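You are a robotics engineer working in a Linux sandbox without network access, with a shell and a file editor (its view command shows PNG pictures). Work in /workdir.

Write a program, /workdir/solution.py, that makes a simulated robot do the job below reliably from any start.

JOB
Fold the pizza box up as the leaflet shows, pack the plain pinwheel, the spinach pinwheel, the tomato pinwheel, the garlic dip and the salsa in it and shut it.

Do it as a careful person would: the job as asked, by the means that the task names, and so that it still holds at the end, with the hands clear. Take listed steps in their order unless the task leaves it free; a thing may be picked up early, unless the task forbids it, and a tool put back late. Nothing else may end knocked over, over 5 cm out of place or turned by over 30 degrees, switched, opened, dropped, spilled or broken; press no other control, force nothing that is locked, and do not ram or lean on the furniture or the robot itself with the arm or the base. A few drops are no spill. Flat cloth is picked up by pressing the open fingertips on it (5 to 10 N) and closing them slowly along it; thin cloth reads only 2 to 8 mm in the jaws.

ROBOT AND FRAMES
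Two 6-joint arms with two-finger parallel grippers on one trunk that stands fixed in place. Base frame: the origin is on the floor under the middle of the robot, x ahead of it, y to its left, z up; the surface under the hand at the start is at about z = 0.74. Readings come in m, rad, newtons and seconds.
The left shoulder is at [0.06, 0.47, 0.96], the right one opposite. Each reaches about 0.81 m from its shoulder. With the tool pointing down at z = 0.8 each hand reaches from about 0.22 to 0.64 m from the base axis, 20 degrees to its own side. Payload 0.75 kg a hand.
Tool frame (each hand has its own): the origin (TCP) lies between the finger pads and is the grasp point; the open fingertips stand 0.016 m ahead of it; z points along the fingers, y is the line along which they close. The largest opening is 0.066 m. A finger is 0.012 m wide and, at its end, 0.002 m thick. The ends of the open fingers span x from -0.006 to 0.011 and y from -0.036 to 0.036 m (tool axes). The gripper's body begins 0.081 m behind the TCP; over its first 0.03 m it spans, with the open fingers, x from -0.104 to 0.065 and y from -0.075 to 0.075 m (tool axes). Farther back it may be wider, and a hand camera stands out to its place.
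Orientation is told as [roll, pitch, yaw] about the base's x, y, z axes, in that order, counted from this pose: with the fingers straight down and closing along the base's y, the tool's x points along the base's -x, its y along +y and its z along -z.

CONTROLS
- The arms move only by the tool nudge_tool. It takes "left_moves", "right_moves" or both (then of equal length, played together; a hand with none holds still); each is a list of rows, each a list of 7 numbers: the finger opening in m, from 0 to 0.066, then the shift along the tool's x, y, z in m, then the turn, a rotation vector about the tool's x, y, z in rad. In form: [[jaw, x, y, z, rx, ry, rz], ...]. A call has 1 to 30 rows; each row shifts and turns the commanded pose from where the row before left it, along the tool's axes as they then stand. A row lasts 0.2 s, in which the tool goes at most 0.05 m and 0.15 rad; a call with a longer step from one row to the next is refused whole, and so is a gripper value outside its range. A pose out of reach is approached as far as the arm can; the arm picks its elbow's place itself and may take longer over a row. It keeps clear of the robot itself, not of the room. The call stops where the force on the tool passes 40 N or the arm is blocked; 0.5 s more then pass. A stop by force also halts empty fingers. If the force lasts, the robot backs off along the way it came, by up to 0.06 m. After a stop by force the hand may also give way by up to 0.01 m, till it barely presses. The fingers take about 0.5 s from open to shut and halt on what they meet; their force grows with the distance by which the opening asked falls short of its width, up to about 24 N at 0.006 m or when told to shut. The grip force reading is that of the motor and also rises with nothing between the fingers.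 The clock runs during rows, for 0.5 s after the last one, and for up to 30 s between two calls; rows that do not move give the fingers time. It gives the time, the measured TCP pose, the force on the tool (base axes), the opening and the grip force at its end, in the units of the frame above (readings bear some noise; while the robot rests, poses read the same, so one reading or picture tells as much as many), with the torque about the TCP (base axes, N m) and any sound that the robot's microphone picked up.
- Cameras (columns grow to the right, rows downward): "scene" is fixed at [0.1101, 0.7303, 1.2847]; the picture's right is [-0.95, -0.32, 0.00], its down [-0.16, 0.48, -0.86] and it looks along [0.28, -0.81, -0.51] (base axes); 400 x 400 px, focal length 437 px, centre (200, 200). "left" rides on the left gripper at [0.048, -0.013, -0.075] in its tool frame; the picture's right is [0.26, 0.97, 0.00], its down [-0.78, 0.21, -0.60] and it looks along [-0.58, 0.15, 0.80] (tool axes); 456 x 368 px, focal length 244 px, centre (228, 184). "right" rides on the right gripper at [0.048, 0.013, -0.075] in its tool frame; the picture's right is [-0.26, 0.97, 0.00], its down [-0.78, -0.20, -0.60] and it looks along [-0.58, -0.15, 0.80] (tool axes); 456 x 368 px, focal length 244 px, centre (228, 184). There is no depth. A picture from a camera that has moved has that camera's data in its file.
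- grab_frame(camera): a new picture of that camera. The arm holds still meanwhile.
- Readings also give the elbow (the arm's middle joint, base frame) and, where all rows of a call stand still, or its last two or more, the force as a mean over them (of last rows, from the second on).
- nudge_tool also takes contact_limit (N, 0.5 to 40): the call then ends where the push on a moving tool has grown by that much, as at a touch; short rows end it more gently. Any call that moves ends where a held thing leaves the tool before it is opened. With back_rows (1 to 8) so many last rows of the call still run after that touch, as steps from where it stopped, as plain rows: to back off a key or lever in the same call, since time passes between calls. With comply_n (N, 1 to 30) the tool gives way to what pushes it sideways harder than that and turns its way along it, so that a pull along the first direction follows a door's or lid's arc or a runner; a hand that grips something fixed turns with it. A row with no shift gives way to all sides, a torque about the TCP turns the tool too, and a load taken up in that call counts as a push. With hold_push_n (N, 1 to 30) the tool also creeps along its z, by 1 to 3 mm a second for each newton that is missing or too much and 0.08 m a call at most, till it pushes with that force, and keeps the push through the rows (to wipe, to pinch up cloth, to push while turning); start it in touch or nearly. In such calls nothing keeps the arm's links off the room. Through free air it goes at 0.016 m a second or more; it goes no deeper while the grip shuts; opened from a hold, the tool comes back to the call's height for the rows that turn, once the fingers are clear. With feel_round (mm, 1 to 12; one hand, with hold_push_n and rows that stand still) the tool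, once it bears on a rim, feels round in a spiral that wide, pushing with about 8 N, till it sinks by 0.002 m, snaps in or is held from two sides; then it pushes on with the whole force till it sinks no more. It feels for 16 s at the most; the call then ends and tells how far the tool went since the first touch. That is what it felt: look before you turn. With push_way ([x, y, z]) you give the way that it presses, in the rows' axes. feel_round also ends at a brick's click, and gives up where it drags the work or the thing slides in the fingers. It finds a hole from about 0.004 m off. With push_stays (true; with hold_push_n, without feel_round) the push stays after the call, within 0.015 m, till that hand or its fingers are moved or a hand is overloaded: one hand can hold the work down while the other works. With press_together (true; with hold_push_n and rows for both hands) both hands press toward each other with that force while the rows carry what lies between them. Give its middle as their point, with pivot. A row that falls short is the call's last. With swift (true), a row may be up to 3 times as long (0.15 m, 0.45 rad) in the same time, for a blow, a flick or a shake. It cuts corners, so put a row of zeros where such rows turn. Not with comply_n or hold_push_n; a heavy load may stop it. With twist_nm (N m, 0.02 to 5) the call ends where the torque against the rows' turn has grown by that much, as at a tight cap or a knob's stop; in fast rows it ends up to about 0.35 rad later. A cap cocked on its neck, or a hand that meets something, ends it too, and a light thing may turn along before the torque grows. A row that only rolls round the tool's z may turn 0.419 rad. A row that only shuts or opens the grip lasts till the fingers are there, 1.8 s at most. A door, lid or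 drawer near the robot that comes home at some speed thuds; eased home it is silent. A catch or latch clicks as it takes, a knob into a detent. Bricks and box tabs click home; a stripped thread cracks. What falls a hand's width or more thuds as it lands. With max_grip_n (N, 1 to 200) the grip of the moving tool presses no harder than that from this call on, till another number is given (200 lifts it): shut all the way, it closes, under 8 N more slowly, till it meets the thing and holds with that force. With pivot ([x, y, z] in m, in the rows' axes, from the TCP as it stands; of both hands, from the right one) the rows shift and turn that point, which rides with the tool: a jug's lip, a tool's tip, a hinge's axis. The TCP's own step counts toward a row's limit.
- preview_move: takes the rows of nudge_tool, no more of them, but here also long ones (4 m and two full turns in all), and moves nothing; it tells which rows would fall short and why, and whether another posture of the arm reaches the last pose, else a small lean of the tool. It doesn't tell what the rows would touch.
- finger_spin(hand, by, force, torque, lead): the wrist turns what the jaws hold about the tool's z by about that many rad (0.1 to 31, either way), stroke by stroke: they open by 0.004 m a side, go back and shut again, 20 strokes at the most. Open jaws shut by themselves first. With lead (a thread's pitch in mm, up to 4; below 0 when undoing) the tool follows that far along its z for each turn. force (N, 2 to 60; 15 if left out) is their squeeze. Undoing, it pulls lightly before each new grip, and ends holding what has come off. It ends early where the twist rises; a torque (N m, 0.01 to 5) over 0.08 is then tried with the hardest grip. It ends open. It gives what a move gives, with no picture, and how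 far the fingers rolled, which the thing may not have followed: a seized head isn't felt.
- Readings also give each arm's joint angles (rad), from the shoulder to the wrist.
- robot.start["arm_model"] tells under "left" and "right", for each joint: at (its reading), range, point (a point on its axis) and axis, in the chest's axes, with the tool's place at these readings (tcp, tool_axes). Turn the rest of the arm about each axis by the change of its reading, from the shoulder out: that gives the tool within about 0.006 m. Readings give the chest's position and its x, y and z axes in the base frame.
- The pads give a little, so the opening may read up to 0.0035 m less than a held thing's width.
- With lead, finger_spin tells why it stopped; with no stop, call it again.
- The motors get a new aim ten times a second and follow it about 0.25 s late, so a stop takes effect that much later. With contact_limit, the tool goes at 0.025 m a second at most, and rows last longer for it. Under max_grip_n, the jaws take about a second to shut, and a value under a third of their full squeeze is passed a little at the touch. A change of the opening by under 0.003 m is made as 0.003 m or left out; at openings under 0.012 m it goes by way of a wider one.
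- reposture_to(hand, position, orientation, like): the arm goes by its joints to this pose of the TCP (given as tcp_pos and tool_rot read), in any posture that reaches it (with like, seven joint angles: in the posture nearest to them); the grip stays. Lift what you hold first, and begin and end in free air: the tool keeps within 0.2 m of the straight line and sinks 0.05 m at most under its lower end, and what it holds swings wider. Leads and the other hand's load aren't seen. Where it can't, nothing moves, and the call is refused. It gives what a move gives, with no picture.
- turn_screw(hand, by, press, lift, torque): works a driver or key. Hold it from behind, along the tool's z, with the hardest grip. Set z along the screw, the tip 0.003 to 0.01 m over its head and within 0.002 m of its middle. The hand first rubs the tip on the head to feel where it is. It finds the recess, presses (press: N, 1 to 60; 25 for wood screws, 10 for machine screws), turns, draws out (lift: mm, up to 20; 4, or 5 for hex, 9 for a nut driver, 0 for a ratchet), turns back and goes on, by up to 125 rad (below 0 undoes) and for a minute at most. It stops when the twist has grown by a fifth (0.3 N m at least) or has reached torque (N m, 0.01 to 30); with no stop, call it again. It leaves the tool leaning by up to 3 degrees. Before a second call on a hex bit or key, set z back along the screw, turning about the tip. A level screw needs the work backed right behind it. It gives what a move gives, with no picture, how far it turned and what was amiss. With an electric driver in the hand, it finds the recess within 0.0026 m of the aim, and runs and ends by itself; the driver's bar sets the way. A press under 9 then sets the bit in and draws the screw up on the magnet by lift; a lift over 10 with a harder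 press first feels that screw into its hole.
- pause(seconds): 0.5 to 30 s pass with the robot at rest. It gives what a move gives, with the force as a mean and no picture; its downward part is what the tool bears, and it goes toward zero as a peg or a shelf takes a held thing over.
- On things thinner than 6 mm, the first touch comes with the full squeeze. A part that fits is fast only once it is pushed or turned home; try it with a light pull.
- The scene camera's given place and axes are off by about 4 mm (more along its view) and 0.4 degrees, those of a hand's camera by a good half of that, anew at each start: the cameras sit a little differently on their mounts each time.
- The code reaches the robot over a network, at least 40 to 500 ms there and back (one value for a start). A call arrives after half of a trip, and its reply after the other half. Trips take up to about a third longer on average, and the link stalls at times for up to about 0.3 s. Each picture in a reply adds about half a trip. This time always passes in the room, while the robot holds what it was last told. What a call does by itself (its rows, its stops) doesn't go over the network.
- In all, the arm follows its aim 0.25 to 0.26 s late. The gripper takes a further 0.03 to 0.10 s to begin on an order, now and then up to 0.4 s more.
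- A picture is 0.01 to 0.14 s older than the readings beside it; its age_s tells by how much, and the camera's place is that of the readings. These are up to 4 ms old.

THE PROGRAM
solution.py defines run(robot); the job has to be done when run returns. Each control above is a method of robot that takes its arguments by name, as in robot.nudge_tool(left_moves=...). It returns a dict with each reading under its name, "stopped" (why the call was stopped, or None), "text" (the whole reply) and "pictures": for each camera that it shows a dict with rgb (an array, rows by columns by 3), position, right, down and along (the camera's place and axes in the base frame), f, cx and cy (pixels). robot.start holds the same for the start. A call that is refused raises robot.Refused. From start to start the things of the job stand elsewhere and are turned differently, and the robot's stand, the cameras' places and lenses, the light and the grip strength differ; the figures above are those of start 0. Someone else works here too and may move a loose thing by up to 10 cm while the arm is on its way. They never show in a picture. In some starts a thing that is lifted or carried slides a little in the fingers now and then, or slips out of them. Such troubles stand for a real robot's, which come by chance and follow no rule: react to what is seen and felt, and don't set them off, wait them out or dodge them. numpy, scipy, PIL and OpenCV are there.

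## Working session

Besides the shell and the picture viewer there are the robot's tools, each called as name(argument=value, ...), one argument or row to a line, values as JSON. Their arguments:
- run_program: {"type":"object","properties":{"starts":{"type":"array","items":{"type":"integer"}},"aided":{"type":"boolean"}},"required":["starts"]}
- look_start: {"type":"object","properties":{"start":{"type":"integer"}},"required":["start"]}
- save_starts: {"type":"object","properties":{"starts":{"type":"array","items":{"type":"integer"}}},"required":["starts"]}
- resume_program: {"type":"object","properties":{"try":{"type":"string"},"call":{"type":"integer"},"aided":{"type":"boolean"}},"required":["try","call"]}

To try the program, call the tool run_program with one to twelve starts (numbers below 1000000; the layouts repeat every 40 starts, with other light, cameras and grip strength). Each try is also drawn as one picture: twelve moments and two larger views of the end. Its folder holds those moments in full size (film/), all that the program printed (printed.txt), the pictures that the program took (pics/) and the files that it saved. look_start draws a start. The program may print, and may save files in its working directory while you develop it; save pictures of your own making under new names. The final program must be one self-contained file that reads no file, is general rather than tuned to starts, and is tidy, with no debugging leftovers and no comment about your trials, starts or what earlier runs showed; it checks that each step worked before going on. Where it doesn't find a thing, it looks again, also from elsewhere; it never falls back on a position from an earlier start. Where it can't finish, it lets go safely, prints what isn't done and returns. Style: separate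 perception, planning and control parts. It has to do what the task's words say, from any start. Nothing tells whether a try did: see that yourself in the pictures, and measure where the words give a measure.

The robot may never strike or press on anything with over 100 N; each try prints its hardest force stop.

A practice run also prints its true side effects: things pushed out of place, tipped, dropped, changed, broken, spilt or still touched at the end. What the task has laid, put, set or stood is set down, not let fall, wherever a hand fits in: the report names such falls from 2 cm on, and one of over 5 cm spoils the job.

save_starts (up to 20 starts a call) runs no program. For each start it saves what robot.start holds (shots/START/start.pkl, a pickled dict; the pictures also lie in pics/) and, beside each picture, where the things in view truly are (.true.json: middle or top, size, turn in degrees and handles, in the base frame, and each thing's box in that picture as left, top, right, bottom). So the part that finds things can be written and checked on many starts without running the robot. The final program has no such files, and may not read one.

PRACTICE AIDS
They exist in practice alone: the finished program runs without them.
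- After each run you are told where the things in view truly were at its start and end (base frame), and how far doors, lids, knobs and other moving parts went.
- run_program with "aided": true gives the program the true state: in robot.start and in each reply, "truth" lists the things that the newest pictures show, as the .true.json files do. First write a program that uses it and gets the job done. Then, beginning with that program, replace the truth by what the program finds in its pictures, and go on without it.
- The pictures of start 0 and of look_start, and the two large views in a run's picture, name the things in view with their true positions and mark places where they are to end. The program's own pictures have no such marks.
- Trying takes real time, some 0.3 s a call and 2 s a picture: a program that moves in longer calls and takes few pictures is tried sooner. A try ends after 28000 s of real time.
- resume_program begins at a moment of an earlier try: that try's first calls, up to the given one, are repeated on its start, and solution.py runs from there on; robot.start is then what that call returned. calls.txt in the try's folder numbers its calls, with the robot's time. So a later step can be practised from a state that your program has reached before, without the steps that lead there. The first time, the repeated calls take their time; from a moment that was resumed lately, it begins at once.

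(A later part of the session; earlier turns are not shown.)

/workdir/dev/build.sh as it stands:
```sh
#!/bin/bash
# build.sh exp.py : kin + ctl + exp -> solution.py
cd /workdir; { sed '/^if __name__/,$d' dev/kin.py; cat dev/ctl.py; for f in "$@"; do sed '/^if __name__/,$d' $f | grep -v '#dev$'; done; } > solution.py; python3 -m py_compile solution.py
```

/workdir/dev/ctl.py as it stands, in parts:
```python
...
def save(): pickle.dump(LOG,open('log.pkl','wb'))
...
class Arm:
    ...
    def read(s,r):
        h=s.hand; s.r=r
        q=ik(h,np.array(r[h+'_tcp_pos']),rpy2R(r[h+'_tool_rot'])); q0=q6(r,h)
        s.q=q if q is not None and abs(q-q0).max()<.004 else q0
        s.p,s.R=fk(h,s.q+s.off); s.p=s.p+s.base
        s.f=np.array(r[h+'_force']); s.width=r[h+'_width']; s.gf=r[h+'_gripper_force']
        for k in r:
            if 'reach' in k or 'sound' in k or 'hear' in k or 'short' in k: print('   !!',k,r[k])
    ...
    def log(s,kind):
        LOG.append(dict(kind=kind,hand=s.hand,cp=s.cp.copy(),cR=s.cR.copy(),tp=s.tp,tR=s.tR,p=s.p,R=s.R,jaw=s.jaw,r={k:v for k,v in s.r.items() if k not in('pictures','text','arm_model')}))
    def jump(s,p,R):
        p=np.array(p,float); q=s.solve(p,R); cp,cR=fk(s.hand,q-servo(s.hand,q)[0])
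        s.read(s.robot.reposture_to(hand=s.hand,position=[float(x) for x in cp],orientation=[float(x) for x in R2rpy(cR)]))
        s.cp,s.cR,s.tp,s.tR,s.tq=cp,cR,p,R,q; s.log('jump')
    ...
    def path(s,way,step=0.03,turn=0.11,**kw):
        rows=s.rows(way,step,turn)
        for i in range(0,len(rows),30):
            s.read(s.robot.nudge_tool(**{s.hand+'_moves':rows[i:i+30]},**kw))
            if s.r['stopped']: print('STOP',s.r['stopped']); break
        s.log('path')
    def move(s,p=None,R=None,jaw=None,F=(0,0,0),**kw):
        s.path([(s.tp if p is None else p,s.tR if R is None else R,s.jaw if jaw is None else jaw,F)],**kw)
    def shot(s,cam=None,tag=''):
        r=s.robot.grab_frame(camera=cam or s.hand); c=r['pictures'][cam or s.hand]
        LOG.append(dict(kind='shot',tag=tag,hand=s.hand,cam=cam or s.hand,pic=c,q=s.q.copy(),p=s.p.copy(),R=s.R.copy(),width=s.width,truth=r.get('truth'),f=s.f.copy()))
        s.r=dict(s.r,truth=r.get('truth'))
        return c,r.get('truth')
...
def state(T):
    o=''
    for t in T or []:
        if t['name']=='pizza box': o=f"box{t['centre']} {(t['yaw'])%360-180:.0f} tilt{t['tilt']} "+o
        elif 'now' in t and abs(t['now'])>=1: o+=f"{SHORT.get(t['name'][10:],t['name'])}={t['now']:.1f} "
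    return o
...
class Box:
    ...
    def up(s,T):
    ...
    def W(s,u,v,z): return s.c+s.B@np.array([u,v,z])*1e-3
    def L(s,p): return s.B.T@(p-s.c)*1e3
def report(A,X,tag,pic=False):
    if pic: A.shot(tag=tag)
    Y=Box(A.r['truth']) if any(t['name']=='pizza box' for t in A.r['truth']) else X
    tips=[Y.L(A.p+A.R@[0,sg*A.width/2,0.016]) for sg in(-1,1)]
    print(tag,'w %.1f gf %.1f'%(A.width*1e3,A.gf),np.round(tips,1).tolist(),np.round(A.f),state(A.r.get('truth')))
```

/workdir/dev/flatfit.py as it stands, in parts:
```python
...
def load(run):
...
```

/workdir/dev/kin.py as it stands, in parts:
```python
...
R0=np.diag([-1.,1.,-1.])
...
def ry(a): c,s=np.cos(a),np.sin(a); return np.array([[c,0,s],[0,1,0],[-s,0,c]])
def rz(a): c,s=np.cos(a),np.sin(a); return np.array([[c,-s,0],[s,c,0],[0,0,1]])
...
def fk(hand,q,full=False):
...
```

run_program(
  starts=[9],
  aided=true,
)

```text
start 9: the program crashed; ended at 7 s after 7 calls; force stops 0; side effects: none; picture: runs/016_start9/film.png
truly, at the start (base frame, m): pizza box middle [0.393, -0.234, 0.741], turned 164.0 degrees; plain pinwheel middle [0.582, 0.172, 0.754], turned -85.0 degrees; pizza box inside top [0.393, -0.235, 0.743], turned 164.0 degrees; spinach pinwheel middle [0.497, 0.165, 0.754], turned -15.0 degrees; tomato pinwheel middle [0.413, 0.157, 0.754], turned 55.0 degrees; garlic dip middle [0.549, 0.087, 0.754], turned 95.0 degrees; salsa middle [0.46, 0.079, 0.754], turned 95.0 degrees; black serving tray middle [0.501, 0.124, 0.746], turned 95.0 degrees; pizza box right front ear middle [0.311, -0.079, 0.741], turned to -0.0 degrees (shut 90.0, open 0.0); pizza box inner wall middle [0.442, -0.059, 0.741], turned to 0.0 degrees (shut 90.0, open 0.0); pizza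 box right side middle [0.277, -0.201, 0.741], turned to 0.0 degrees (shut 90.0, open 0.0); pizza box wall top middle [0.435, -0.085, 0.741], turned to -0.0 degrees (shut 90.0, open 0.0); pizza box front wall middle [0.427, -0.112, 0.741], turned to -0.0 degrees (shut 90.0, open 0.0); small orange t-shirt middle [0.472, 0.368, 0.772], its own corners (two of the hem, then the upper outer ends) [[0.551, 0.373, 0.741], [0.479, 0.365, 0.741], [0.423, 0.467, 0.741], [0.527, 0.291, 0.741]], the middle of its top edge [0.388, 0.391, 0.745], 20% lying open; pizza box right back ear middle [0.243, -0.323, 0.741], turned to 0.0 degrees (shut 90.0, open 0.0); pizza box back wall middle [0.36, -0.355, 0.741], turned to -0.0 degrees (shut 90.0, open 0.0)
truly, at the end (base frame, m): pizza box middle [0.393, -0.234, 0.741], turned 164.0 degrees; plain pinwheel middle [0.582, 0.172, 0.754], turned -85.0 degrees; pizza box inside top [0.393, -0.235, 0.743], turned 164.0 degrees; spinach pinwheel middle [0.497, 0.165, 0.754], turned -15.0 degrees; tomato pinwheel middle [0.413, 0.157, 0.754], turned 55.0 degrees; garlic dip middle [0.549, 0.087, 0.754], turned 95.0 degrees; salsa middle [0.46, 0.079, 0.754], turned 95.0 degrees; pizza box wall top middle [0.435, -0.085, 0.741], turned to -0.0 degrees (shut 90.0, open 0.0); pizza box front wall middle [0.427, -0.112, 0.741], turned to -0.0 degrees (shut 90.0, open 0.0); pizza box inner wall middle [0.442, -0.059, 0.741], turned to 0.0 degrees (shut 90.0, open 0.0); pizza box left front ear middle [0.544, -0.143, 0.741], turned to -0.0 degrees (shut 90.0, open 0.0); pizza box right front ear middle [0.311, -0.079, 0.741], turned to -0.0 degrees (shut 90.0, open 0.0); pizza box left side middle [0.51, -0.266, 0.741], turned to 0.0 degrees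 (shut 90.0, open 0.0); pizza box right side middle [0.277, -0.201, 0.741], turned to 0.0 degrees (shut 90.0, open 0.0); black serving tray middle [0.501, 0.124, 0.746], turned 95.0 degrees; pizza box back wall middle [0.36, -0.355, 0.741], turned to -0.0 degrees (shut 90.0, open 0.0)
truly, parts that move: pizza box right front ear turns from 90 (shut) to 0 (open) degrees: -0 at the start, -0 to -0 on the way, -0 at the end; pizza box inner wall turns from 90 (shut) to 0 (open) degrees: 0 at the start, 0 to 0 on the way, 0 at the end; pizza box right side turns from 90 (shut) to 0 (open) degrees: 0 at the start, 0 to 0 on the way, 0 at the end; pizza box wall top turns from 90 (shut) to 0 (open) degrees: -0 at the start, -0 to -0 on the way, -0 at the end; pizza box front wall turns from 90 (shut) to 0 (open) degrees: -0 at the start, -0 to -0 on the way, -0 at the end; pizza box right back ear turns from 90 (shut) to 0 (open) degrees: 0 at the start, 0 to 0 on the way, 0 at the end; pizza box back wall turns from 90 (shut) to 0 (open) degrees: -0 at the start, -0 to -0 on the way, -0 at the end; pizza box left front ear turns from 90 (shut) to 0 (open) degrees: -0 at the start, -0 to -0 on the way, -0 at the end
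STOP stopped in row 3 (left hand): the force on the tool changed by as much as was asked; the commanded pose now lies on the row's line, as far along as the tool got
touch [ 0.4693 -0.1284  0.7886] [ 1.9 -3.6 -3.1] stopped in row 3 (left hand): the force on the tool changed by as much as was asked; the commanded pose now lies on the row's line, as far along as the tool got
hold [ 0.4593 -0.1111  0.7568] [ 0.7 -1.3  2.4]
Traceback (most recent call last):
  File "solution.py", line 159, in run
    A.move(jaw=w0); A.jump(*pose(60,l0,w0)); A.shot(); X.up(A.r['truth'])
                    ~~~~~~^^^^^^^^^^^^^^^^^
  File "solution.py", line 78, in jump
    s.read(s.robot.reposture_to(hand=s.hand,position=[float(x) for x in cp],orientation=[float(x) for x in R2rpy(cR)]))
           ~~~~~~~~~~~~~~~~~~~~^^^^^^^^^^^^^^^^^^^^^^^^^^^^^^^^^^^^^^^^^^^^^^^^^^^^^^^^^^^^^^^^^^^^^^^^^^^^^^^^^^^^^^^
Refused: it found no way there; nothing moved
```

```bash
cd /workdir && cat > dev/two.py <<'E'
def toward(hand,p,lean,roll=0):
    """tool leaning by `lean` deg with its body toward the shoulder, jaws level"""
    d=p-np.array([.06,.47*(1 if hand=='left' else -1),0]); az=np.arctan2(d[1],d[0])
    return rz(az)@ry(-np.radians(lean))@rz(np.radians(roll))@R0
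def hold(Lf,p,lean,P=22,w=.066):
    R=toward(Lf.hand,p,lean); tip=R@[0,0,.016]
    Lf.move(jaw=w); Lf.jump(p-tip+[0,0,.07],R); z=.02
    while True:
        Lf.move(p-tip+[0,0,z],step=.015)
        if Lf.p[2]-Lf.tp[2]>.005 or z<-.05: break
        z-=.01
    Lf.tp=np.r_[Lf.tp[:2],Lf.p[2]]
    Lf.move(F=(0,0,-P/2)); Lf.move(F=(0,0,-P)); print('hold',np.round(Lf.p+tip-p,4),Lf.f)
E
cat > dev/e7.py <<'E'
def run(robot):
    A=Arm(robot,'right',9); Lf=Arm(robot,'left'); X=Box(robot.start['truth'])
    rep=lambda t,p=False: report(A,X,t,p)
    try:
        hold(Lf,X.W(-40,70,3),45)
        pt,out,flip=(120,-92),-90,1
        def pose(z,lean,w):
            R=X.B@rz(np.radians(out))@ry(-np.radians(lean))@rz(flip*np.pi/2)@R0
            return X.W(*pt,z)-R@[0,flip*w/2,0.016],R
        F=(0,0,-22); l0=-1.6; w0=.066
        A.move(jaw=w0); A.jump(*pose(60,l0,w0)); A.shot(); X.up(A.r['truth'])
        A.path([(*pose(15,l0,w0),w0),(*pose(8,l0,w0),w0),(*pose(2.7,l0,w0),w0),(*pose(2.7,l0,w0),w0,F)],step=.02); rep('press')
        A.move(*pose(2.7,l0,w0-.004),jaw=0,F=F,max_grip_n=5)
        for a in (20,35,48):
            A.move(*pose(2.7,a,A.width),F=F,turn=.05)
        rep('lean')
        A.move(*pose(2.7,48,w0),jaw=w0,F=F); rep('open')
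        A.move(*pose(15,48,w0))
        # push with the closed fingers, tool leaning outward
        def arc(phi,lean,r=42):
            phi=np.radians(phi); R=X.B@rz(np.radians(out))@ry(-np.radians(lean))@rz(flip*np.pi/2)@R0
            return X.W(120,-(99.5+r*np.cos(phi)+3.3*np.sin(phi)),1.3+r*np.sin(phi)-3.3*np.cos(phi))-R@[0,0,0.016],R,0
        A.move(X.W(120,-130,90),pose(0,0,0)[1],jaw=0); X.up(A.r['truth'])
        A.path([arc(35,-35,85),arc(8,-35,70),arc(10,-35,50)]+[arc(a,-35) for a in range(20,61,10)]); rep('push')
        A.move(*arc(15,-35,45)); rep('back')
        for top,wait in ((80,0),(80,10),(80,0),(100,0),(120,0),(120,20),(135,0)):
            A.path([arc(a,max(-35,a-110)) for a in range(top-50,top+1,10)]); rep('push')
            if wait: A.read(robot.pause(seconds=wait))
            A.path([arc(a,max(-35,a-110)) for a in range(top,top-61,-10)]); rep('back')
        A.read(robot.pause(seconds=10)); rep('wait')
        A.shot(tag='leaned');A.shot('scene')
    finally: save()
E
dev/build.sh dev/two.py dev/e7.py
```

```text
(no output)
```

run_program(
  starts=[9],
  aided=true,
)

```text
start 9: the program ran to its end; ended at 102 s after 39 calls; force stops 1, the hardest at 40 N; side effects: pizza box is still touched; picture: runs/017_start9/film.png
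truly, at the start (base frame, m): pizza box middle [0.393, -0.234, 0.741], turned 164.0 degrees; plain pinwheel middle [0.582, 0.172, 0.754], turned -85.0 degrees; pizza box inside top [0.393, -0.235, 0.743], turned 164.0 degrees; spinach pinwheel middle [0.497, 0.165, 0.754], turned -15.0 degrees; tomato pinwheel middle [0.413, 0.157, 0.754], turned 55.0 degrees; garlic dip middle [0.549, 0.087, 0.754], turned 95.0 degrees; salsa middle [0.46, 0.079, 0.754], turned 95.0 degrees; black serving tray middle [0.501, 0.124, 0.746], turned 95.0 degrees; pizza box right front ear middle [0.311, -0.079, 0.741], turned to -0.0 degrees (shut 90.0, open 0.0); pizza box inner wall middle [0.442, -0.059, 0.741], turned to 0.0 degrees (shut 90.0, open 0.0); pizza box right side middle [0.277, -0.201, 0.741], turned to 0.0 degrees (shut 90.0, open 0.0); pizza box wall top middle [0.435, -0.085, 0.741], turned to -0.0 degrees (shut 90.0, open 0.0); pizza box front wall middle [0.427, -0.112, 0.741], turned to -0.0 degrees (shut 90.0, open 0.0); small orange t-shirt middle [0.472, 0.368, 0.772], its own corners (two of the hem, then the upper outer ends) [[0.551, 0.373, 0.741], [0.479, 0.365, 0.741], [0.423, 0.467, 0.741], [0.527, 0.291, 0.741]], the middle of its top edge [0.388, 0.391, 0.745], 20% lying open; pizza box right back ear middle [0.243, -0.323, 0.741], turned to 0.0 degrees (shut 90.0, open 0.0); pizza box back wall middle [0.36, -0.355, 0.741], turned to -0.0 degrees (shut 90.0, open 0.0)
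truly, at the end (base frame, m): pizza box middle [0.391, -0.228, 0.742], turned 165.0 degrees; plain pinwheel middle [0.582, 0.172, 0.754], turned -85.0 degrees; spinach pinwheel middle [0.497, 0.165, 0.754], turned -15.0 degrees; tomato pinwheel middle [0.413, 0.157, 0.754], turned 55.0 degrees; garlic dip middle [0.549, 0.087, 0.754], turned 95.0 degrees; salsa middle [0.46, 0.079, 0.754], turned 95.0 degrees; pizza box front wall middle [0.424, -0.106, 0.741], turned to -0.0 degrees (shut 90.0, open 0.0); pizza box wall top middle [0.431, -0.079, 0.741], turned to 0.0 degrees (shut 90.0, open 0.0); pizza box left back ear middle [0.476, -0.38, 0.748], turned to 14.4 degrees (shut 90.0, open 0.0); pizza box right front ear middle [0.308, -0.074, 0.742], turned to 0.0 degrees (shut 90.0, open 0.0); pizza box inner wall middle [0.438, -0.053, 0.742], turned to -0.0 degrees (shut 90.0, open 0.0); pizza box right side middle [0.274, -0.197, 0.742], turned to 0.0 degrees (shut 90.0, open 0.0); pizza box left lid wing middle [0.434, -0.499, 0.742], turned to 0.0 degrees (shut 90.0, open 0.0); pizza box left front ear middle [0.541, -0.136, 0.742], turned to 0.0 degrees (shut 90.0, open 0.0); pizza box back wall middle [0.359, -0.35, 0.741], turned to -0.0 degrees (shut 90.0, open 0.0); pizza box left side middle [0.508, -0.26, 0.741], turned to -0.0 degrees (shut 90.0, open 0.0)
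truly, parts that move: pizza box right front ear turns from 90 (shut) to 0 (open) degrees: -0 at the start, -0 to -0 on the way, 0 at the end; pizza box inner wall turns from 90 (shut) to 0 (open) degrees: 0 at the start, 0 to 0 on the way, -0 at the end; pizza box right side turns from 90 (shut) to 0 (open) degrees: 0 at the start, 0 to 0 on the way, 0 at the end; pizza box wall top turns from 90 (shut) to 0 (open) degrees: -0 at the start, -0 to -0 on the way, 0 at the end; pizza box front wall turns from 90 (shut) to 0 (open) degrees: -0 at the start, -0 to -0 on the way, -0 at the end; pizza box right back ear turns from 90 (shut) to 0 (open) degrees: 0 at the start, 0 to 0 on the way, 0 at the end; pizza box back wall turns from 90 (shut) to 0 (open) degrees: -0 at the start, -0 to -0 on the way, -0 at the end; pizza box left front ear turns from 90 (shut) to 0 (open) degrees: -0 at the start, -0 to 0.1 on the way, 0 at the end
d): the force on the tool passed its limit at 40 N (the readings are from after the stop); the commanded pose is now the measured one
lean w 65.0 gf 0.1 [[115.4, -147.1, 38.4], [119.5, -92.4, 3.5]] [6. 3. 3.] box[0.391, -0.228, 0.741] -15 tilt0 LBE=14.4 
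open w 65.5 gf 0.1 [[115.3, -152.8, 40.4], [119.5, -97.0, 6.4]] [ 9.  5. -4.] box[0.391, -0.228, 0.742] -15 tilt0 LBE=14.4 
push w 0.0 gf 12.2 [[148.4, -160.0, 71.7], [148.4, -160.0, 71.7]] [ 4. -2. -5.] box[0.391, -0.228, 0.742] -15 tilt0 LBE=14.4 
back w 0.0 gf 12.1 [[145.5, -177.2, 37.6], [145.5, -177.2, 37.6]] [0. 0. 4.] box[0.391, -0.228, 0.742] -15 tilt0 LBE=14.4 
push w 0.0 gf 11.7 [[146.3, -146.2, 78.4], [146.3, -146.2, 78.4]] [-0. -1. -5.] box[0.391, -0.228, 0.742] -15 tilt0 LBE=14.4 
back w 0.0 gf 11.6 [[144.6, -170.9, 40.3], [144.6, -170.9, 40.3]] [-2.  2.  3.] box[0.391, -0.228, 0.742] -15 tilt0 LBE=14.4 
push w 0.0 gf 11.6 [[145.2, -147.5, 77.3], [145.2, -147.5, 77.3]] [-2. -0. -5.] box[0.391, -0.228, 0.741] -15 tilt0 LBE=14.4 
back w 0.0 gf 11.8 [[144.5, -171.0, 41.2], [144.5, -171.0, 41.2]] [0. 0. 3.] box[0.391, -0.228, 0.742] -15 tilt0 LBE=14.4 
push w 0.0 gf 12.1 [[145.3, -146.0, 79.3], [145.3, -146.0, 79.3]] [ 2. -1. -4.] box[0.391, -0.228, 0.742] -15 tilt0 LBE=14.4 
back w 0.0 gf 12.2 [[143.9, -172.0, 41.7], [143.9, -172.0, 41.7]] [-0. -0.  4.] box[0.391, -0.228, 0.741] -15 tilt0 LBE=14.4 
push w 0.0 gf 12.2 [[143.7, -132.4, 76.3], [143.7, -132.4, 76.3]] [-5. -2. -2.] box[0.391, -0.228, 0.742] -15 tilt0 LBE=14.4 
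back w 0.0 gf 11.8 [[145.5, -168.4, 55.0], [145.5, -168.4, 55.0]] [1. 0. 4.] box[0.391, -0.228, 0.742] -15 tilt0 LBE=14.4 
push w 0.0 gf 12.2 [[145.4, -117.7, 78.6], [145.4, -117.7, 78.6]] [-9. -3.  0.] box[0.391, -0.228, 0.741] -15 tilt0 LBE=14.4 
back w 0.0 gf 12.2 [[145.7, -158.5, 67.1], [145.7, -158.5, 67.1]] [2. 1. 3.] box[0.391, -0.228, 0.742] -15 tilt0 LBE=14.4 
push w 0.0 gf 11.9 [[146.4, -118.1, 78.7], [146.4, -118.1, 78.7]] [-9. -3.  1.] box[0.391, -0.228, 0.742] -15 tilt0 LBE=14.4 
back w 0.0 gf 12.0 [[144.7, -160.0, 66.9], [144.7, -160.0, 66.9]] [0. 2. 3.] box[0.391, -0.228, 0.742] -15 tilt0 LBE=14.4 
push w 0.0 gf 12.2 [[146.0, -107.6, 73.9], [146.0, -107.6, 73.9]] [-9. -4.  1.] box[0.391, -0.228, 0.742] -15 tilt0 LBE=14.4 
back w 0.0 gf 11.6 [[146.0, -151.7, 73.9], [146.0, -151.7, 73.9]] [2. 0. 3.] box[0.391, -0.228, 0.742] -15 tilt0 LBE=14.4 
wait w 0.0 gf 12.1 [[144.4, -152.0, 72.8], [144.4, -152.0, 72.8]] [0. 1. 3.] box[0.391, -0.228, 0.742] -15 tilt0 LBE=14.4
```

```bash
cd /workdir && python3 - <<'E'
s=open('dev/ctl.py').read()
s=s.replace("""            if s.r['stopped']: print('STOP',s.r['stopped']); break
""","""            if s.r['stopped'] or any('reach' in k for k in s.r):
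                print('STOP',(s.r['stopped'] or '')[:90]); s.cp,s.cR=fk(s.hand,s.q); s.tp,s.tR,s.tq=s.p,s.R,s.q; s.F=np.zeros(3); break
""")
open('dev/ctl.py','w').write(s)
s=open('dev/e7.py').read()
s=s.replace("""        for a in (20,35,48):
            A.move(*pose(2.7,a,A.width),F=F,turn=.05)
        rep('lean')
        A.move(*pose(2.7,48,w0),jaw=w0,F=F); rep('open')
        A.move(*pose(15,48,w0))""","""        for a,P in ((20,18),(35,12),(45,9)):
            A.move(*pose(2.7,a,A.width),F=(0,0,-P),turn=.05)
        rep('lean')
        A.move(*pose(5,45,w0),jaw=w0); rep('open')
        A.move(*pose(15,45,w0))
        r=robot.preview_move(right_moves=[[.066,0,0,0,0,0,0]]); open('prev.txt','w').write(str({k:v for k,v in r.items() if k!='truth'})+str(A.cp)+str(fk('right',A.q)[0]))""")
s=s.replace("(80,0),(80,10),(80,0),(100,0),(120,0),(120,20),(135,0)","(80,0),(80,10),(100,0),(120,0),(120,20),(135,0)")
open('dev/e7.py','w').write(s)
s=open('dev/ctl.py').read()
s=s.replace("""    tips=[Y.L(A.p+A.R@[0,sg*A.width/2,0.016]) for sg in(-1,1)]
    print(tag,'w %.1f gf %.1f'%(A.width*1e3,A.gf),np.round(tips,1).tolist(),np.round(A.f),state(A.r.get('truth')))""","""    tips=[Y.L(A.p+A.R@[0,sg*A.width/2,0.016]) for sg in((-1,1) if A.width>.001 else (1,))]
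    print(tag,'w%.1f g%.1f'%(A.width*1e3,A.gf),' '.join('(%.1f %.1f %.1f)'%tuple(t) for t in tips),'f %.0f %.0f %.0f'%tuple(A.f),state(A.r.get('truth')))""")
s=s.replace("""o=f"box{t['centre']} {(t['yaw'])%360-180:.0f} tilt{t['tilt']} "+o""","""o="box %.0f %.0f %.0f %.0fd "%(*(np.array(t['centre'])*1e3),t['yaw']%360-180)+(f"tilt{t['tilt']} " if t['tilt'] else '')+o""")
open('dev/ctl.py','w').write(s)
E
dev/build.sh dev/two.py dev/e7.py
```

```text
(no output)
```

run_program(
  starts=[9],
  aided=true,
)

```text
start 9: the program ran to its end; ended at 99 s after 38 calls; force stops 0; side effects: pizza box is still touched; pizza box front is still touched; picture: runs/018_start9/film.png
truly, at the start (base frame, m): pizza box middle [0.393, -0.234, 0.741], turned 164.0 degrees; plain pinwheel middle [0.582, 0.172, 0.754], turned -85.0 degrees; pizza box inside top [0.393, -0.235, 0.743], turned 164.0 degrees; spinach pinwheel middle [0.497, 0.165, 0.754], turned -15.0 degrees; tomato pinwheel middle [0.413, 0.157, 0.754], turned 55.0 degrees; garlic dip middle [0.549, 0.087, 0.754], turned 95.0 degrees; salsa middle [0.46, 0.079, 0.754], turned 95.0 degrees; black serving tray middle [0.501, 0.124, 0.746], turned 95.0 degrees; pizza box right front ear middle [0.311, -0.079, 0.741], turned to -0.0 degrees (shut 90.0, open 0.0); pizza box inner wall middle [0.442, -0.059, 0.741], turned to 0.0 degrees (shut 90.0, open 0.0); pizza box right side middle [0.277, -0.201, 0.741], turned to 0.0 degrees (shut 90.0, open 0.0); pizza box wall top middle [0.435, -0.085, 0.741], turned to -0.0 degrees (shut 90.0, open 0.0); pizza box front wall middle [0.427, -0.112, 0.741], turned to -0.0 degrees (shut 90.0, open 0.0); small orange t-shirt middle [0.472, 0.368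, 0.772], its own corners (two of the hem, then the upper outer ends) [[0.551, 0.373, 0.741], [0.479, 0.365, 0.741], [0.423, 0.467, 0.741], [0.527, 0.291, 0.741]], the middle of its top edge [0.388, 0.391, 0.745], 20% lying open; pizza box right back ear middle [0.243, -0.323, 0.741], turned to 0.0 degrees (shut 90.0, open 0.0); pizza box back wall middle [0.36, -0.355, 0.741], turned to -0.0 degrees (shut 90.0, open 0.0)
truly, at the end (base frame, m): pizza box middle [0.392, -0.226, 0.741], turned 166.0 degrees; plain pinwheel middle [0.582, 0.172, 0.754], turned -85.0 degrees; spinach pinwheel middle [0.497, 0.165, 0.754], turned -15.0 degrees; tomato pinwheel middle [0.413, 0.157, 0.754], turned 55.0 degrees; garlic dip middle [0.549, 0.087, 0.754], turned 95.0 degrees; salsa middle [0.46, 0.079, 0.754], turned 95.0 degrees; pizza box left back ear middle [0.482, -0.359, 0.768], turned to 72.7 degrees (shut 90.0, open 0.0); pizza box front wall middle [0.423, -0.104, 0.741], turned to -0.0 degrees (shut 90.0, open 0.0); pizza box wall top middle [0.43, -0.077, 0.741], turned to 0.0 degrees (shut 90.0, open 0.0); pizza box right front ear middle [0.306, -0.073, 0.742], turned to 0.0 degrees (shut 90.0, open 0.0); pizza box inner wall middle [0.437, -0.05, 0.742], turned to 0.0 degrees (shut 90.0, open 0.0); pizza box right side middle [0.274, -0.196, 0.742], turned to 0.0 degrees (shut 90.0, open 0.0); pizza box back wall middle [0.36, -0.348, 0.741], turned to 0.0 degrees (shut 90.0, open 0.0); pizza box left lid wing middle [0.437, -0.496, 0.742], turned to 0.0 degrees (shut 90.0, open 0.0); pizza box left side middle [0.509, -0.256, 0.741], turned to -0.0 degrees (shut 90.0, open 0.0); pizza box left front ear middle [0.54, -0.133, 0.742], turned to 0.0 degrees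 (shut 90.0, open 0.0)
truly, parts that move: pizza box right front ear turns from 90 (shut) to 0 (open) degrees: -0 at the start, -0 to -0 on the way, 0 at the end; pizza box inner wall turns from 90 (shut) to 0 (open) degrees: 0 at the start, 0 to 0 on the way, 0 at the end; pizza box right side turns from 90 (shut) to 0 (open) degrees: 0 at the start, 0 to 0 on the way, 0 at the end; pizza box wall top turns from 90 (shut) to 0 (open) degrees: -0 at the start, -0 to -0 on the way, 0 at the end; pizza box front wall turns from 90 (shut) to 0 (open) degrees: -0 at the start, -0 to -0 on the way, -0 at the end; pizza box right back ear turns from 90 (shut) to 0 (open) degrees: 0 at the start, 0 to 0 on the way, 0 at the end; pizza box back wall turns from 90 (shut) to 0 (open) degrees: -0 at the start, -0 to -0 on the way, 0 at the end; pizza box left front ear turns from 90 (shut) to 0 (open) degrees: -0 at the start, -0 to -0 on the way, 0 at the end
hold [-0.0025  0.0072  0.0047] [ 2.2 -2.1 16.6]
press w65.5 g0.0 (120.0 -157.8 0.7) (120.3 -92.3 2.6) f 2 -1 29 box 390 -228 741 -15d 
lean w41.3 g0.0 (117.6 -123.7 31.5) (118.3 -93.0 3.9) f -2 -3 9 box 390 -228 741 -15d LBE=18.5 
open w65.8 g0.0 (119.6 -141.8 53.2) (120.0 -95.5 6.4) f 11 6 -6 box 390 -227 741 -15d LBE=18.5 
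push w0.0 g10.2 (118.1 -129.3 37.0) f -2 -1 -5 box 392 -226 741 -14d LBE=59.7 
back w0.0 g9.6 (116.2 -148.9 8.7) f 3 -0 2 box 392 -226 741 -14d LBE=27.7 
push w0.0 g9.7 (117.9 -113.6 41.7) f -3 -1 -5 box 392 -226 741 -14d LBE=77.7 
back w0.0 g10.2 (116.1 -142.9 11.4) f 1 1 4 box 392 -226 741 -14d LBE=37.9 
push w0.0 g9.9 (116.2 -113.1 41.3) f -2 -1 -4 box 392 -226 741 -14d LBE=78.0 
back w0.0 g10.1 (115.7 -143.1 12.2) f 2 0 4 box 392 -226 741 -14d LBE=44.2 
push w0.0 g9.8 (116.3 -99.8 42.7) f -8 -2 2 box 392 -226 741 -14d LBE=96.8 
back w0.0 g9.8 (116.5 -137.4 25.5) f 2 1 3 box 392 -226 741 -14d LBE=49.2 
push w0.0 g10.5 (117.5 -85.8 40.0) f -9 -4 3 box 392 -226 741 -14d LBE=116.1 
back w0.0 g9.8 (116.8 -127.7 35.6) f 2 0 3 box 392 -226 741 -14d LBE=60.2 
push w0.0 g10.7 (117.7 -85.1 39.2) f -8 -5 3 box 392 -226 741 -14d LBE=116.8 
back w0.0 g10.0 (117.7 -127.0 35.5) f 1 0 3 box 392 -226 741 -14d LBE=69.3 
push w0.0 g9.8 (117.8 -77.0 34.1) f -9 -5 3 box 392 -226 741 -14d LBE=130.9 
back w0.0 g10.5 (117.4 -118.6 40.2) f 2 0 3 box 392 -226 741 -14d LBE=72.7 
wait w0.0 g10.6 (115.4 -119.3 38.5) f 1 0 2 box 392 -226 741 -14d LBE=72.7
```

```bash
cd /workdir && cat runs/018_start9/prev.txt
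```

```text
{'stopped': None, 'text': 'every row is in reach', 'every row is in reach': '', 'pictures': {}}[ 0.48893579 -0.36126212  0.81142626][ 0.4833 -0.3623  0.7947]
```

```bash
cd /workdir
python3 - <<'E'
from PIL import Image
import pickle
ims=[]
for run,idx in (('018_start9',-1),('014_start9',-1)):
    S=[l for l in pickle.load(open(f'runs/{run}/log.pkl','rb')) if l['kind']=='shot']
    ims.append(Image.fromarray(S[idx]['pic']['rgb']))
W=Image.new('RGB',(1500,1000))
W.paste(ims[0].crop((150,0,400,330)).resize((750,990),Image.LANCZOS).point(lambda v:int(255*(v/255)**.6)),(0,0))
W.paste(ims[1].crop((250,70,400,270)).resize((750,1000),Image.LANCZOS).point(lambda v:int(255*(v/255)**.6)),(750,0))
W.save('tmp/m.png')
E
```

```text
(no output)
```

View /workdir/tmp/m.png

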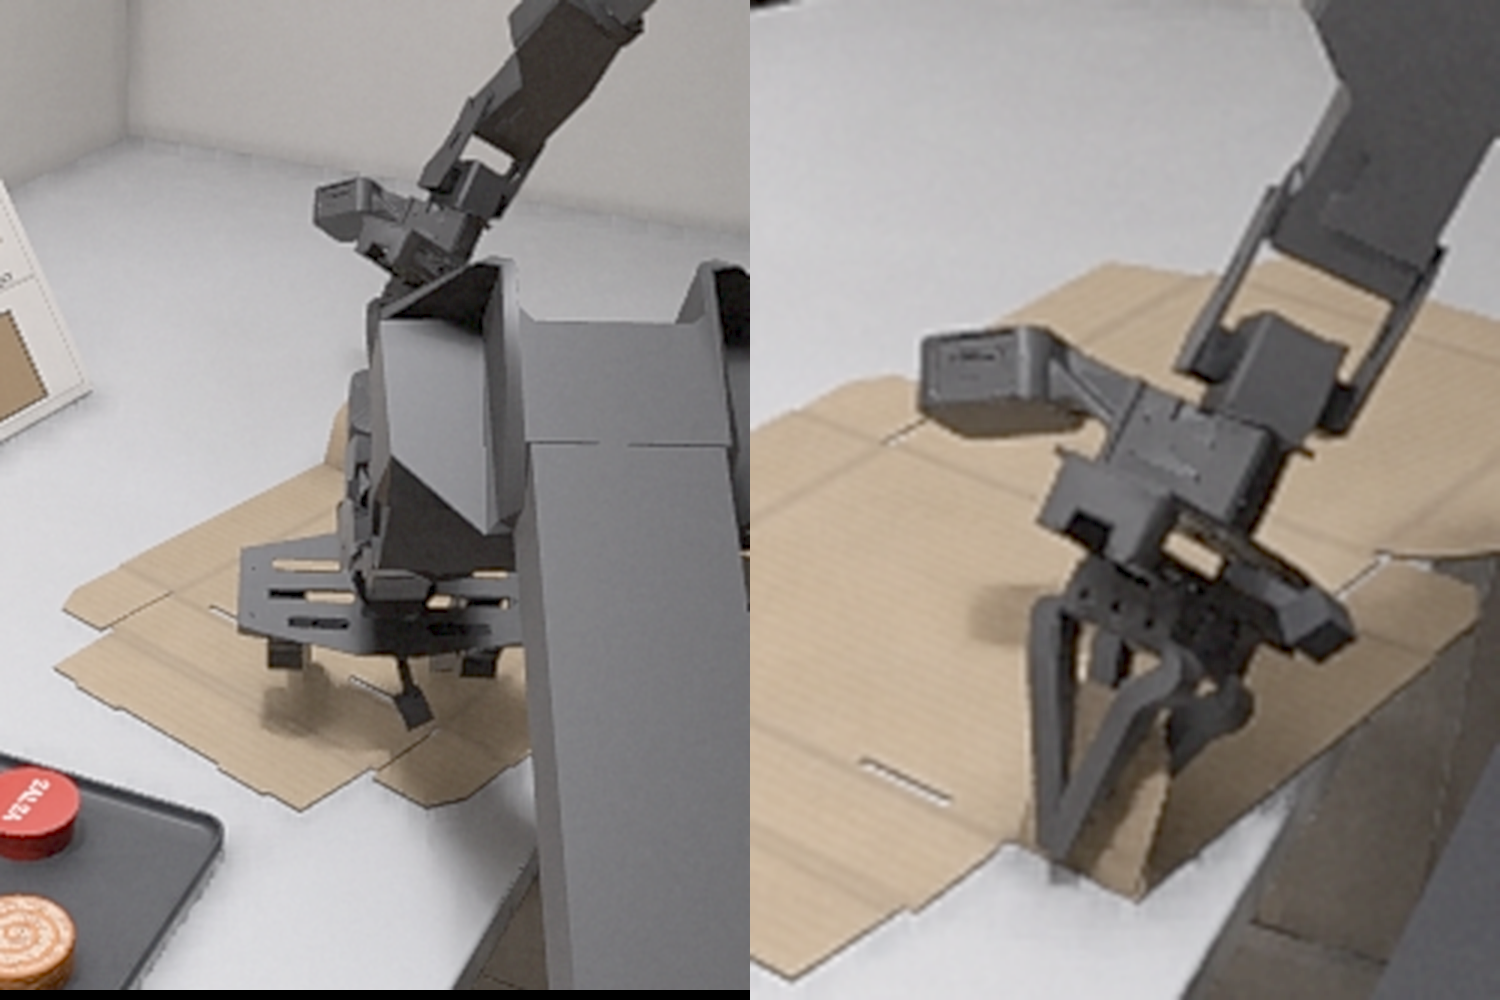

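```bash
cd /workdir && cat > dev/e8.py <<'E'
def ang(A,name):
    return ([t['now'] for t in A.r['truth'] if t['name']=='pizza box '+name]+[np.nan])[0]
def run(robot):
    A=Arm(robot,'right',9); Lf=Arm(robot,'left'); X=Box(robot.start['truth'])
    rep=lambda t,p=False: report(A,X,t,p)
    hold(Lf,X.W(-30,60,3),45,P=25)
    def lift(pt,out,P,g,pull,steps,flip=1,l0=-2.2):
        print('trial',P,g,pull,l0); F=np.array([0,0,-P]); w0=.066
        def pose(z,lean,w,d=0):
            R=X.B@rz(np.radians(out))@ry(-np.radians(lean))@rz(flip*np.pi/2)@R0
            return X.W(pt[0]+d,pt[1],z)-R@[0,flip*w/2,0.016],R
        A.move(jaw=w0); A.jump(*pose(60,l0,w0)); A.shot(); X.up(A.r['truth'])
        A.path([(*pose(15,l0,w0),w0),(*pose(8,l0,w0),w0),(*pose(2.7,l0,w0),w0),(*pose(2.7,l0,w0),w0,F/2),(*pose(2.7,l0,w0),w0,F)],step=.02)
        A.move(*pose(2.7,l0,w0,-pull),jaw=0,F=F,max_grip_n=g); rep('close')
        w=A.width; o=''
        for a in steps:
            A.move(*pose(2.7,a,w,-pull),F=F,turn=.05); o+=' %.1f/%.0f/%.1f'%(ang(A,'left side'),A.gf,A.width*1e3)
            if A.width<w-.012: break
            last=A.p,A.R,A.width
        print(o); rep('end')
        A.move(*pose(8,a,A.width),jaw=A.width+.003)
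        A.move(*pose(70,20,.066),jaw=.066)
        return ang(A,'left side')
    try:
        for P,g,pull in [(24,3,0),(24,7,0),(24,11,0),(24,11,4),(24,15,4)]:
            if lift((81,-50),0,P,g,pull,(2,4,5.5,7,8.5,10,12,15,20,30))>3: break
    finally: save()
E
dev/build.sh dev/two.py dev/e8.py
```

```text
(no output)
```

run_program(
  starts=[9],
  aided=true,
)

```text
start 9: the program ran to its end; ended at 81 s after 62 calls; force stops 0; side effects: pizza box is still touched; picture: runs/019_start9/film.png
truly, at the start (base frame, m): pizza box middle [0.393, -0.234, 0.741], turned 164.0 degrees; plain pinwheel middle [0.582, 0.172, 0.754], turned -85.0 degrees; pizza box inside top [0.393, -0.235, 0.743], turned 164.0 degrees; spinach pinwheel middle [0.497, 0.165, 0.754], turned -15.0 degrees; tomato pinwheel middle [0.413, 0.157, 0.754], turned 55.0 degrees; garlic dip middle [0.549, 0.087, 0.754], turned 95.0 degrees; salsa middle [0.46, 0.079, 0.754], turned 95.0 degrees; black serving tray middle [0.501, 0.124, 0.746], turned 95.0 degrees; pizza box right front ear middle [0.311, -0.079, 0.741], turned to -0.0 degrees (shut 90.0, open 0.0); pizza box inner wall middle [0.442, -0.059, 0.741], turned to 0.0 degrees (shut 90.0, open 0.0); pizza box right side middle [0.277, -0.201, 0.741], turned to 0.0 degrees (shut 90.0, open 0.0); pizza box wall top middle [0.435, -0.085, 0.741], turned to -0.0 degrees (shut 90.0, open 0.0); pizza box front wall middle [0.427, -0.112, 0.741], turned to -0.0 degrees (shut 90.0, open 0.0); small orange t-shirt middle [0.472, 0.368, 0.772], its own corners (two of the hem, then the upper outer ends) [[0.551, 0.373, 0.741], [0.479, 0.365, 0.741], [0.423, 0.467, 0.741], [0.527, 0.291, 0.741]], the middle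 of its top edge [0.388, 0.391, 0.745], 20% lying open; pizza box right back ear middle [0.243, -0.323, 0.741], turned to 0.0 degrees (shut 90.0, open 0.0); pizza box back wall middle [0.36, -0.355, 0.741], turned to -0.0 degrees (shut 90.0, open 0.0)
truly, at the end (base frame, m): pizza box middle [0.385, -0.227, 0.741], turned 163.0 degrees; plain pinwheel middle [0.582, 0.172, 0.754], turned -85.0 degrees; spinach pinwheel middle [0.497, 0.165, 0.754], turned -15.0 degrees; tomato pinwheel middle [0.413, 0.157, 0.754], turned 55.0 degrees; garlic dip middle [0.549, 0.087, 0.754], turned 95.0 degrees; salsa middle [0.46, 0.079, 0.754], turned 95.0 degrees; pizza box front wall middle [0.422, -0.106, 0.742], turned to 0.1 degrees (shut 90.0, open 0.0); pizza box wall top middle [0.43, -0.08, 0.742], turned to -0.0 degrees (shut 90.0, open 0.0); pizza box right front ear middle [0.306, -0.07, 0.742], turned to 0.0 degrees (shut 90.0, open 0.0); pizza box left side middle [0.501, -0.263, 0.742], turned to 0.5 degrees (shut 90.0, open 0.0); pizza box inner wall middle [0.438, -0.054, 0.742], turned to -0.0 degrees (shut 90.0, open 0.0); pizza box right side middle [0.269, -0.192, 0.742], turned to 0.0 degrees (shut 90.0, open 0.0); pizza box left front ear middle [0.538, -0.141, 0.742], turned to 0.0 degrees (shut 90.0, open 0.0); pizza box right back ear middle [0.232, -0.312, 0.742], turned to 0.0 degrees (shut 90.0, open 0.0); black serving tray middle [0.501, 0.124, 0.746], turned 95.0 degrees; pizza box leaflet middle [0.822, -0.18, 0.873], turned -95.0 degrees
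truly, parts that move: pizza box right front ear turns from 90 (shut) to 0 (open) degrees: -0 at the start, -0 to -0 on the way, 0 at the end; pizza box inner wall turns from 90 (shut) to 0 (open) degrees: 0 at the start, 0 to 0 on the way, -0 at the end; pizza box right side turns from 90 (shut) to 0 (open) degrees: 0 at the start, 0 to 0 on the way, 0 at the end; pizza box wall top turns from 90 (shut) to 0 (open) degrees: -0 at the start, -0 to -0 on the way, -0 at the end; pizza box front wall turns from 90 (shut) to 0 (open) degrees: -0 at the start, -0 to 0.1 on the way, 0.1 at the end; pizza box right back ear turns from 90 (shut) to 0 (open) degrees: 0 at the start, 0 to 0 on the way, 0 at the end; pizza box back wall turns from 90 (shut) to 0 (open) degrees: -0 at the start, -0 to -0 on the way, 0 at the end; pizza box left front ear turns from 90 (shut) to 0 (open) degrees: -0 at the start, -0 to -0 on the way, 0 at the end
hold [-0.0012  0.0064  0.0049] [  8.8 -15.1  17.4]
trial 24 3 0 -2.2
close w64.0 g3.4 (147.2 -51.9 0.3) (83.2 -51.5 2.3) f 1 -2 29 box 390 -228 741 -15d 
 0.0/1/46.5
end w46.5 g0.9 (129.5 -51.8 3.3) (83.0 -51.4 2.4) f -1 -1 16 box 390 -228 741 -15d 
trial 24 7 0 -2.2
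close w63.8 g5.6 (145.5 -51.2 0.4) (81.7 -50.9 2.4) f 2 -0 29 box 390 -227 741 -15d 
 4.5/8/62.2 7.1/9/62.2 8.3/8/62.2 10.1/8/62.0 11.6/7/62.0 0.0/1/34.0
end w34.0 g0.9 (115.4 -51.6 6.8) (81.7 -50.8 2.3) f -3 -0 19 box 389 -227 741 -15d 
trial 24 11 0 -2.2
close w64.0 g8.6 (145.3 -50.3 0.3) (81.4 -50.5 2.4) f -1 -1 29 box 389 -227 741 -15d 
 4.7/9/62.5 7.1/10/62.5 8.7/9/62.5 10.2/9/62.5 11.3/9/62.5 0.0/0/45.2
end w45.2 g0.0 (126.3 -52.0 8.8) (81.6 -50.6 2.5) f 0 1 17 box 389 -227 741 -15d 
trial 24 11 4 -2.2
close w63.3 g9.1 (144.2 -50.6 0.3) (81.0 -50.7 2.2) f 8 2 14 box 389 -227 741 -15d 
 5.8/10/63.0 7.8/9/62.8 9.4/9/62.8 10.3/8/62.8 7.4/1/62.0 0.0/0/43.7
end w43.7 g0.0 (123.9 -52.6 8.7) (80.7 -51.1 2.4) f 5 1 16 box 389 -227 741 -15d 
trial 24 15 4 -2.2
close w60.0 g12.1 (143.7 -50.3 0.7) (83.7 -50.5 2.2) f 12 3 13 box 389 -226 741 -15d 
 5.2/12/46.7
end w46.7 g11.5 (143.7 -49.9 4.8) (97.1 -50.2 2.5) f 14 0 9 box 385 -227 741 -17d LS=5.2
```

```bash
cd /workdir && cat > tmp/a.py <<'E'
import sys; sys.path.insert(0,'dev')
exec(open('dev/kin.py').read().split("if __name__")[0]); exec(open('dev/ctl.py').read())
L=pickle.load(open(f'runs/{sys.argv[1]}/log.pkl','rb'))
for l in L:
    if l['kind']!='path' or l['hand']!='right': continue
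    T=l['r']['truth']; d={t['name']:t for t in T}
    if 'pizza box left side' not in d or 'pizza box' not in d: continue
    ph=d['pizza box left side']['now']; X=Box(T); w=l['r']['right_width']
    a,b=[X.L(l['p']+l['R']@[0,s*w/2,.016]) for s in (1,-1)]
    if b[2]>14 or b[0]<135: continue
    c,s=np.cos(np.radians(ph)),np.sin(np.radians(ph)); e=b[[0,2]]-[96.5,1.3]
    print('phi %.1f lean %.1f  B along %.1f normal %.2f  Az %.2f gf %.1f'%(ph,np.degrees(np.arctan2(b[2]-a[2],b[0]-a[0])),e@[c,s],e@[-s,c],a[2],l['r']['right_gripper_force']),l['r']['right_force'],l['r']['right_moment'])
E
python3 tmp/a.py 019_start9
```

```text
phi 0.0 lean -1.9  B along 51.2 normal -1.23  Az 2.28 gf 0.1 [0.9, -0.2, 30.4] [-0.3, -0.79, -0.12]
phi 0.0 lean -1.8  B along 50.7 normal -1.04  Az 2.31 gf 3.4 [1.3, -1.7, 28.8] [0.15, 0.39, -0.05]
phi 0.0 lean -2.0  B along 49.0 normal -1.09  Az 2.50 gf 0.1 [-3.7, -1.1, 26.4] [-0.22, -0.66, -0.23]
phi 0.0 lean -1.8  B along 49.0 normal -0.94  Az 2.41 gf 5.6 [2.1, -0.2, 28.9] [0.01, 0.21, -0.16]
phi 4.5 lean 1.9  B along 47.2 normal -0.33  Az 2.58 gf 8.5 [10.1, 1.3, 13.5] [0.23, 0.59, 0.15]
phi 7.1 lean 3.9  B along 47.1 normal -0.63  Az 2.31 gf 8.6 [11.4, 2.0, 12.6] [0.22, 0.62, 0.18]
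phi 8.3 lean 4.9  B along 47.4 normal -0.37  Az 2.49 gf 7.7 [13.0, 2.1, 11.9] [0.15, 0.62, 0.33]
phi 10.1 lean 6.2  B along 47.3 normal -0.24  Az 2.64 gf 7.6 [12.3, 2.0, 12.2] [0.21, 0.66, 0.4]
phi 11.6 lean 7.6  B along 47.2 normal -0.22  Az 2.36 gf 7.4 [13.0, 1.9, 12.0] [0.16, 0.66, 0.36]
phi 0.0 lean -1.9  B along 49.1 normal -1.04  Az 2.46 gf 0.1 [-0.1, -0.4, 29.5] [-0.29, -0.71, -0.25]
phi 0.0 lean -1.8  B along 48.8 normal -0.95  Az 2.39 gf 8.6 [-0.8, -1.0, 28.8] [0.02, 0.0, -0.19]
phi 4.7 lean 1.8  B along 47.8 normal -0.92  Az 2.29 gf 8.9 [12.4, 1.6, 12.4] [0.2, 0.57, 0.38]
phi 7.1 lean 3.7  B along 47.5 normal -0.78  Az 2.37 gf 9.6 [10.6, 1.1, 14.5] [0.25, 0.66, 0.43]
phi 8.7 lean 5.0  B along 47.6 normal -0.74  Az 2.27 gf 9.4 [11.2, 1.6, 13.3] [0.19, 0.61, 0.47]
phi 10.2 lean 6.3  B along 47.6 normal -0.29  Az 2.54 gf 9.3 [11.0, 1.3, 14.1] [0.2, 0.72, 0.42]
phi 11.3 lean 7.8  B along 47.7 normal 0.17  Az 2.37 gf 9.4 [12.7, 2.0, 13.3] [0.07, 0.61, 0.35]
phi 0.0 lean -1.8  B along 49.3 normal -1.09  Az 2.30 gf 0.0 [-2.8, -1.9, 28.4] [-0.22, -0.65, -0.29]
phi 0.0 lean -1.7  B along 47.7 normal -0.99  Az 2.22 gf 9.1 [8.4, 1.7, 13.9] [0.14, 0.33, 0.31]
phi 5.8 lean 2.6  B along 47.3 normal -0.81  Az 2.39 gf 9.8 [13.4, 2.3, 12.1] [0.17, 0.55, 0.48]
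phi 7.8 lean 4.2  B along 47.0 normal -0.57  Az 2.53 gf 9.4 [15.0, 1.4, 10.9] [0.11, 0.52, 0.44]
phi 9.4 lean 5.4  B along 47.0 normal -0.75  Az 2.28 gf 9.2 [14.2, 2.4, 13.3] [0.21, 0.61, 0.44]
phi 10.3 lean 6.6  B along 47.3 normal 0.18  Az 2.72 gf 8.5 [13.5, 2.0, 12.2] [0.07, 0.62, 0.3]
phi 7.4 lean 8.0  B along 46.5 normal 3.96  Az 2.56 gf 0.8 [9.0, 3.7, 15.1] [0.2, 0.77, 0.0]
phi 0.0 lean -2.1  B along 48.8 normal -1.15  Az 2.57 gf 0.0 [-3.9, -0.6, 26.9] [-0.23, -0.66, -0.28]
phi 0.6 lean -1.4  B along 47.2 normal -1.14  Az 2.17 gf 12.1 [11.9, 3.1, 12.8] [0.0, 0.45, 0.2]
phi 5.2 lean 2.9  B along 47.3 normal -0.75  Az 2.49 gf 11.5 [13.9, 0.2, 8.7] [0.14, 0.07, 0.14]
```

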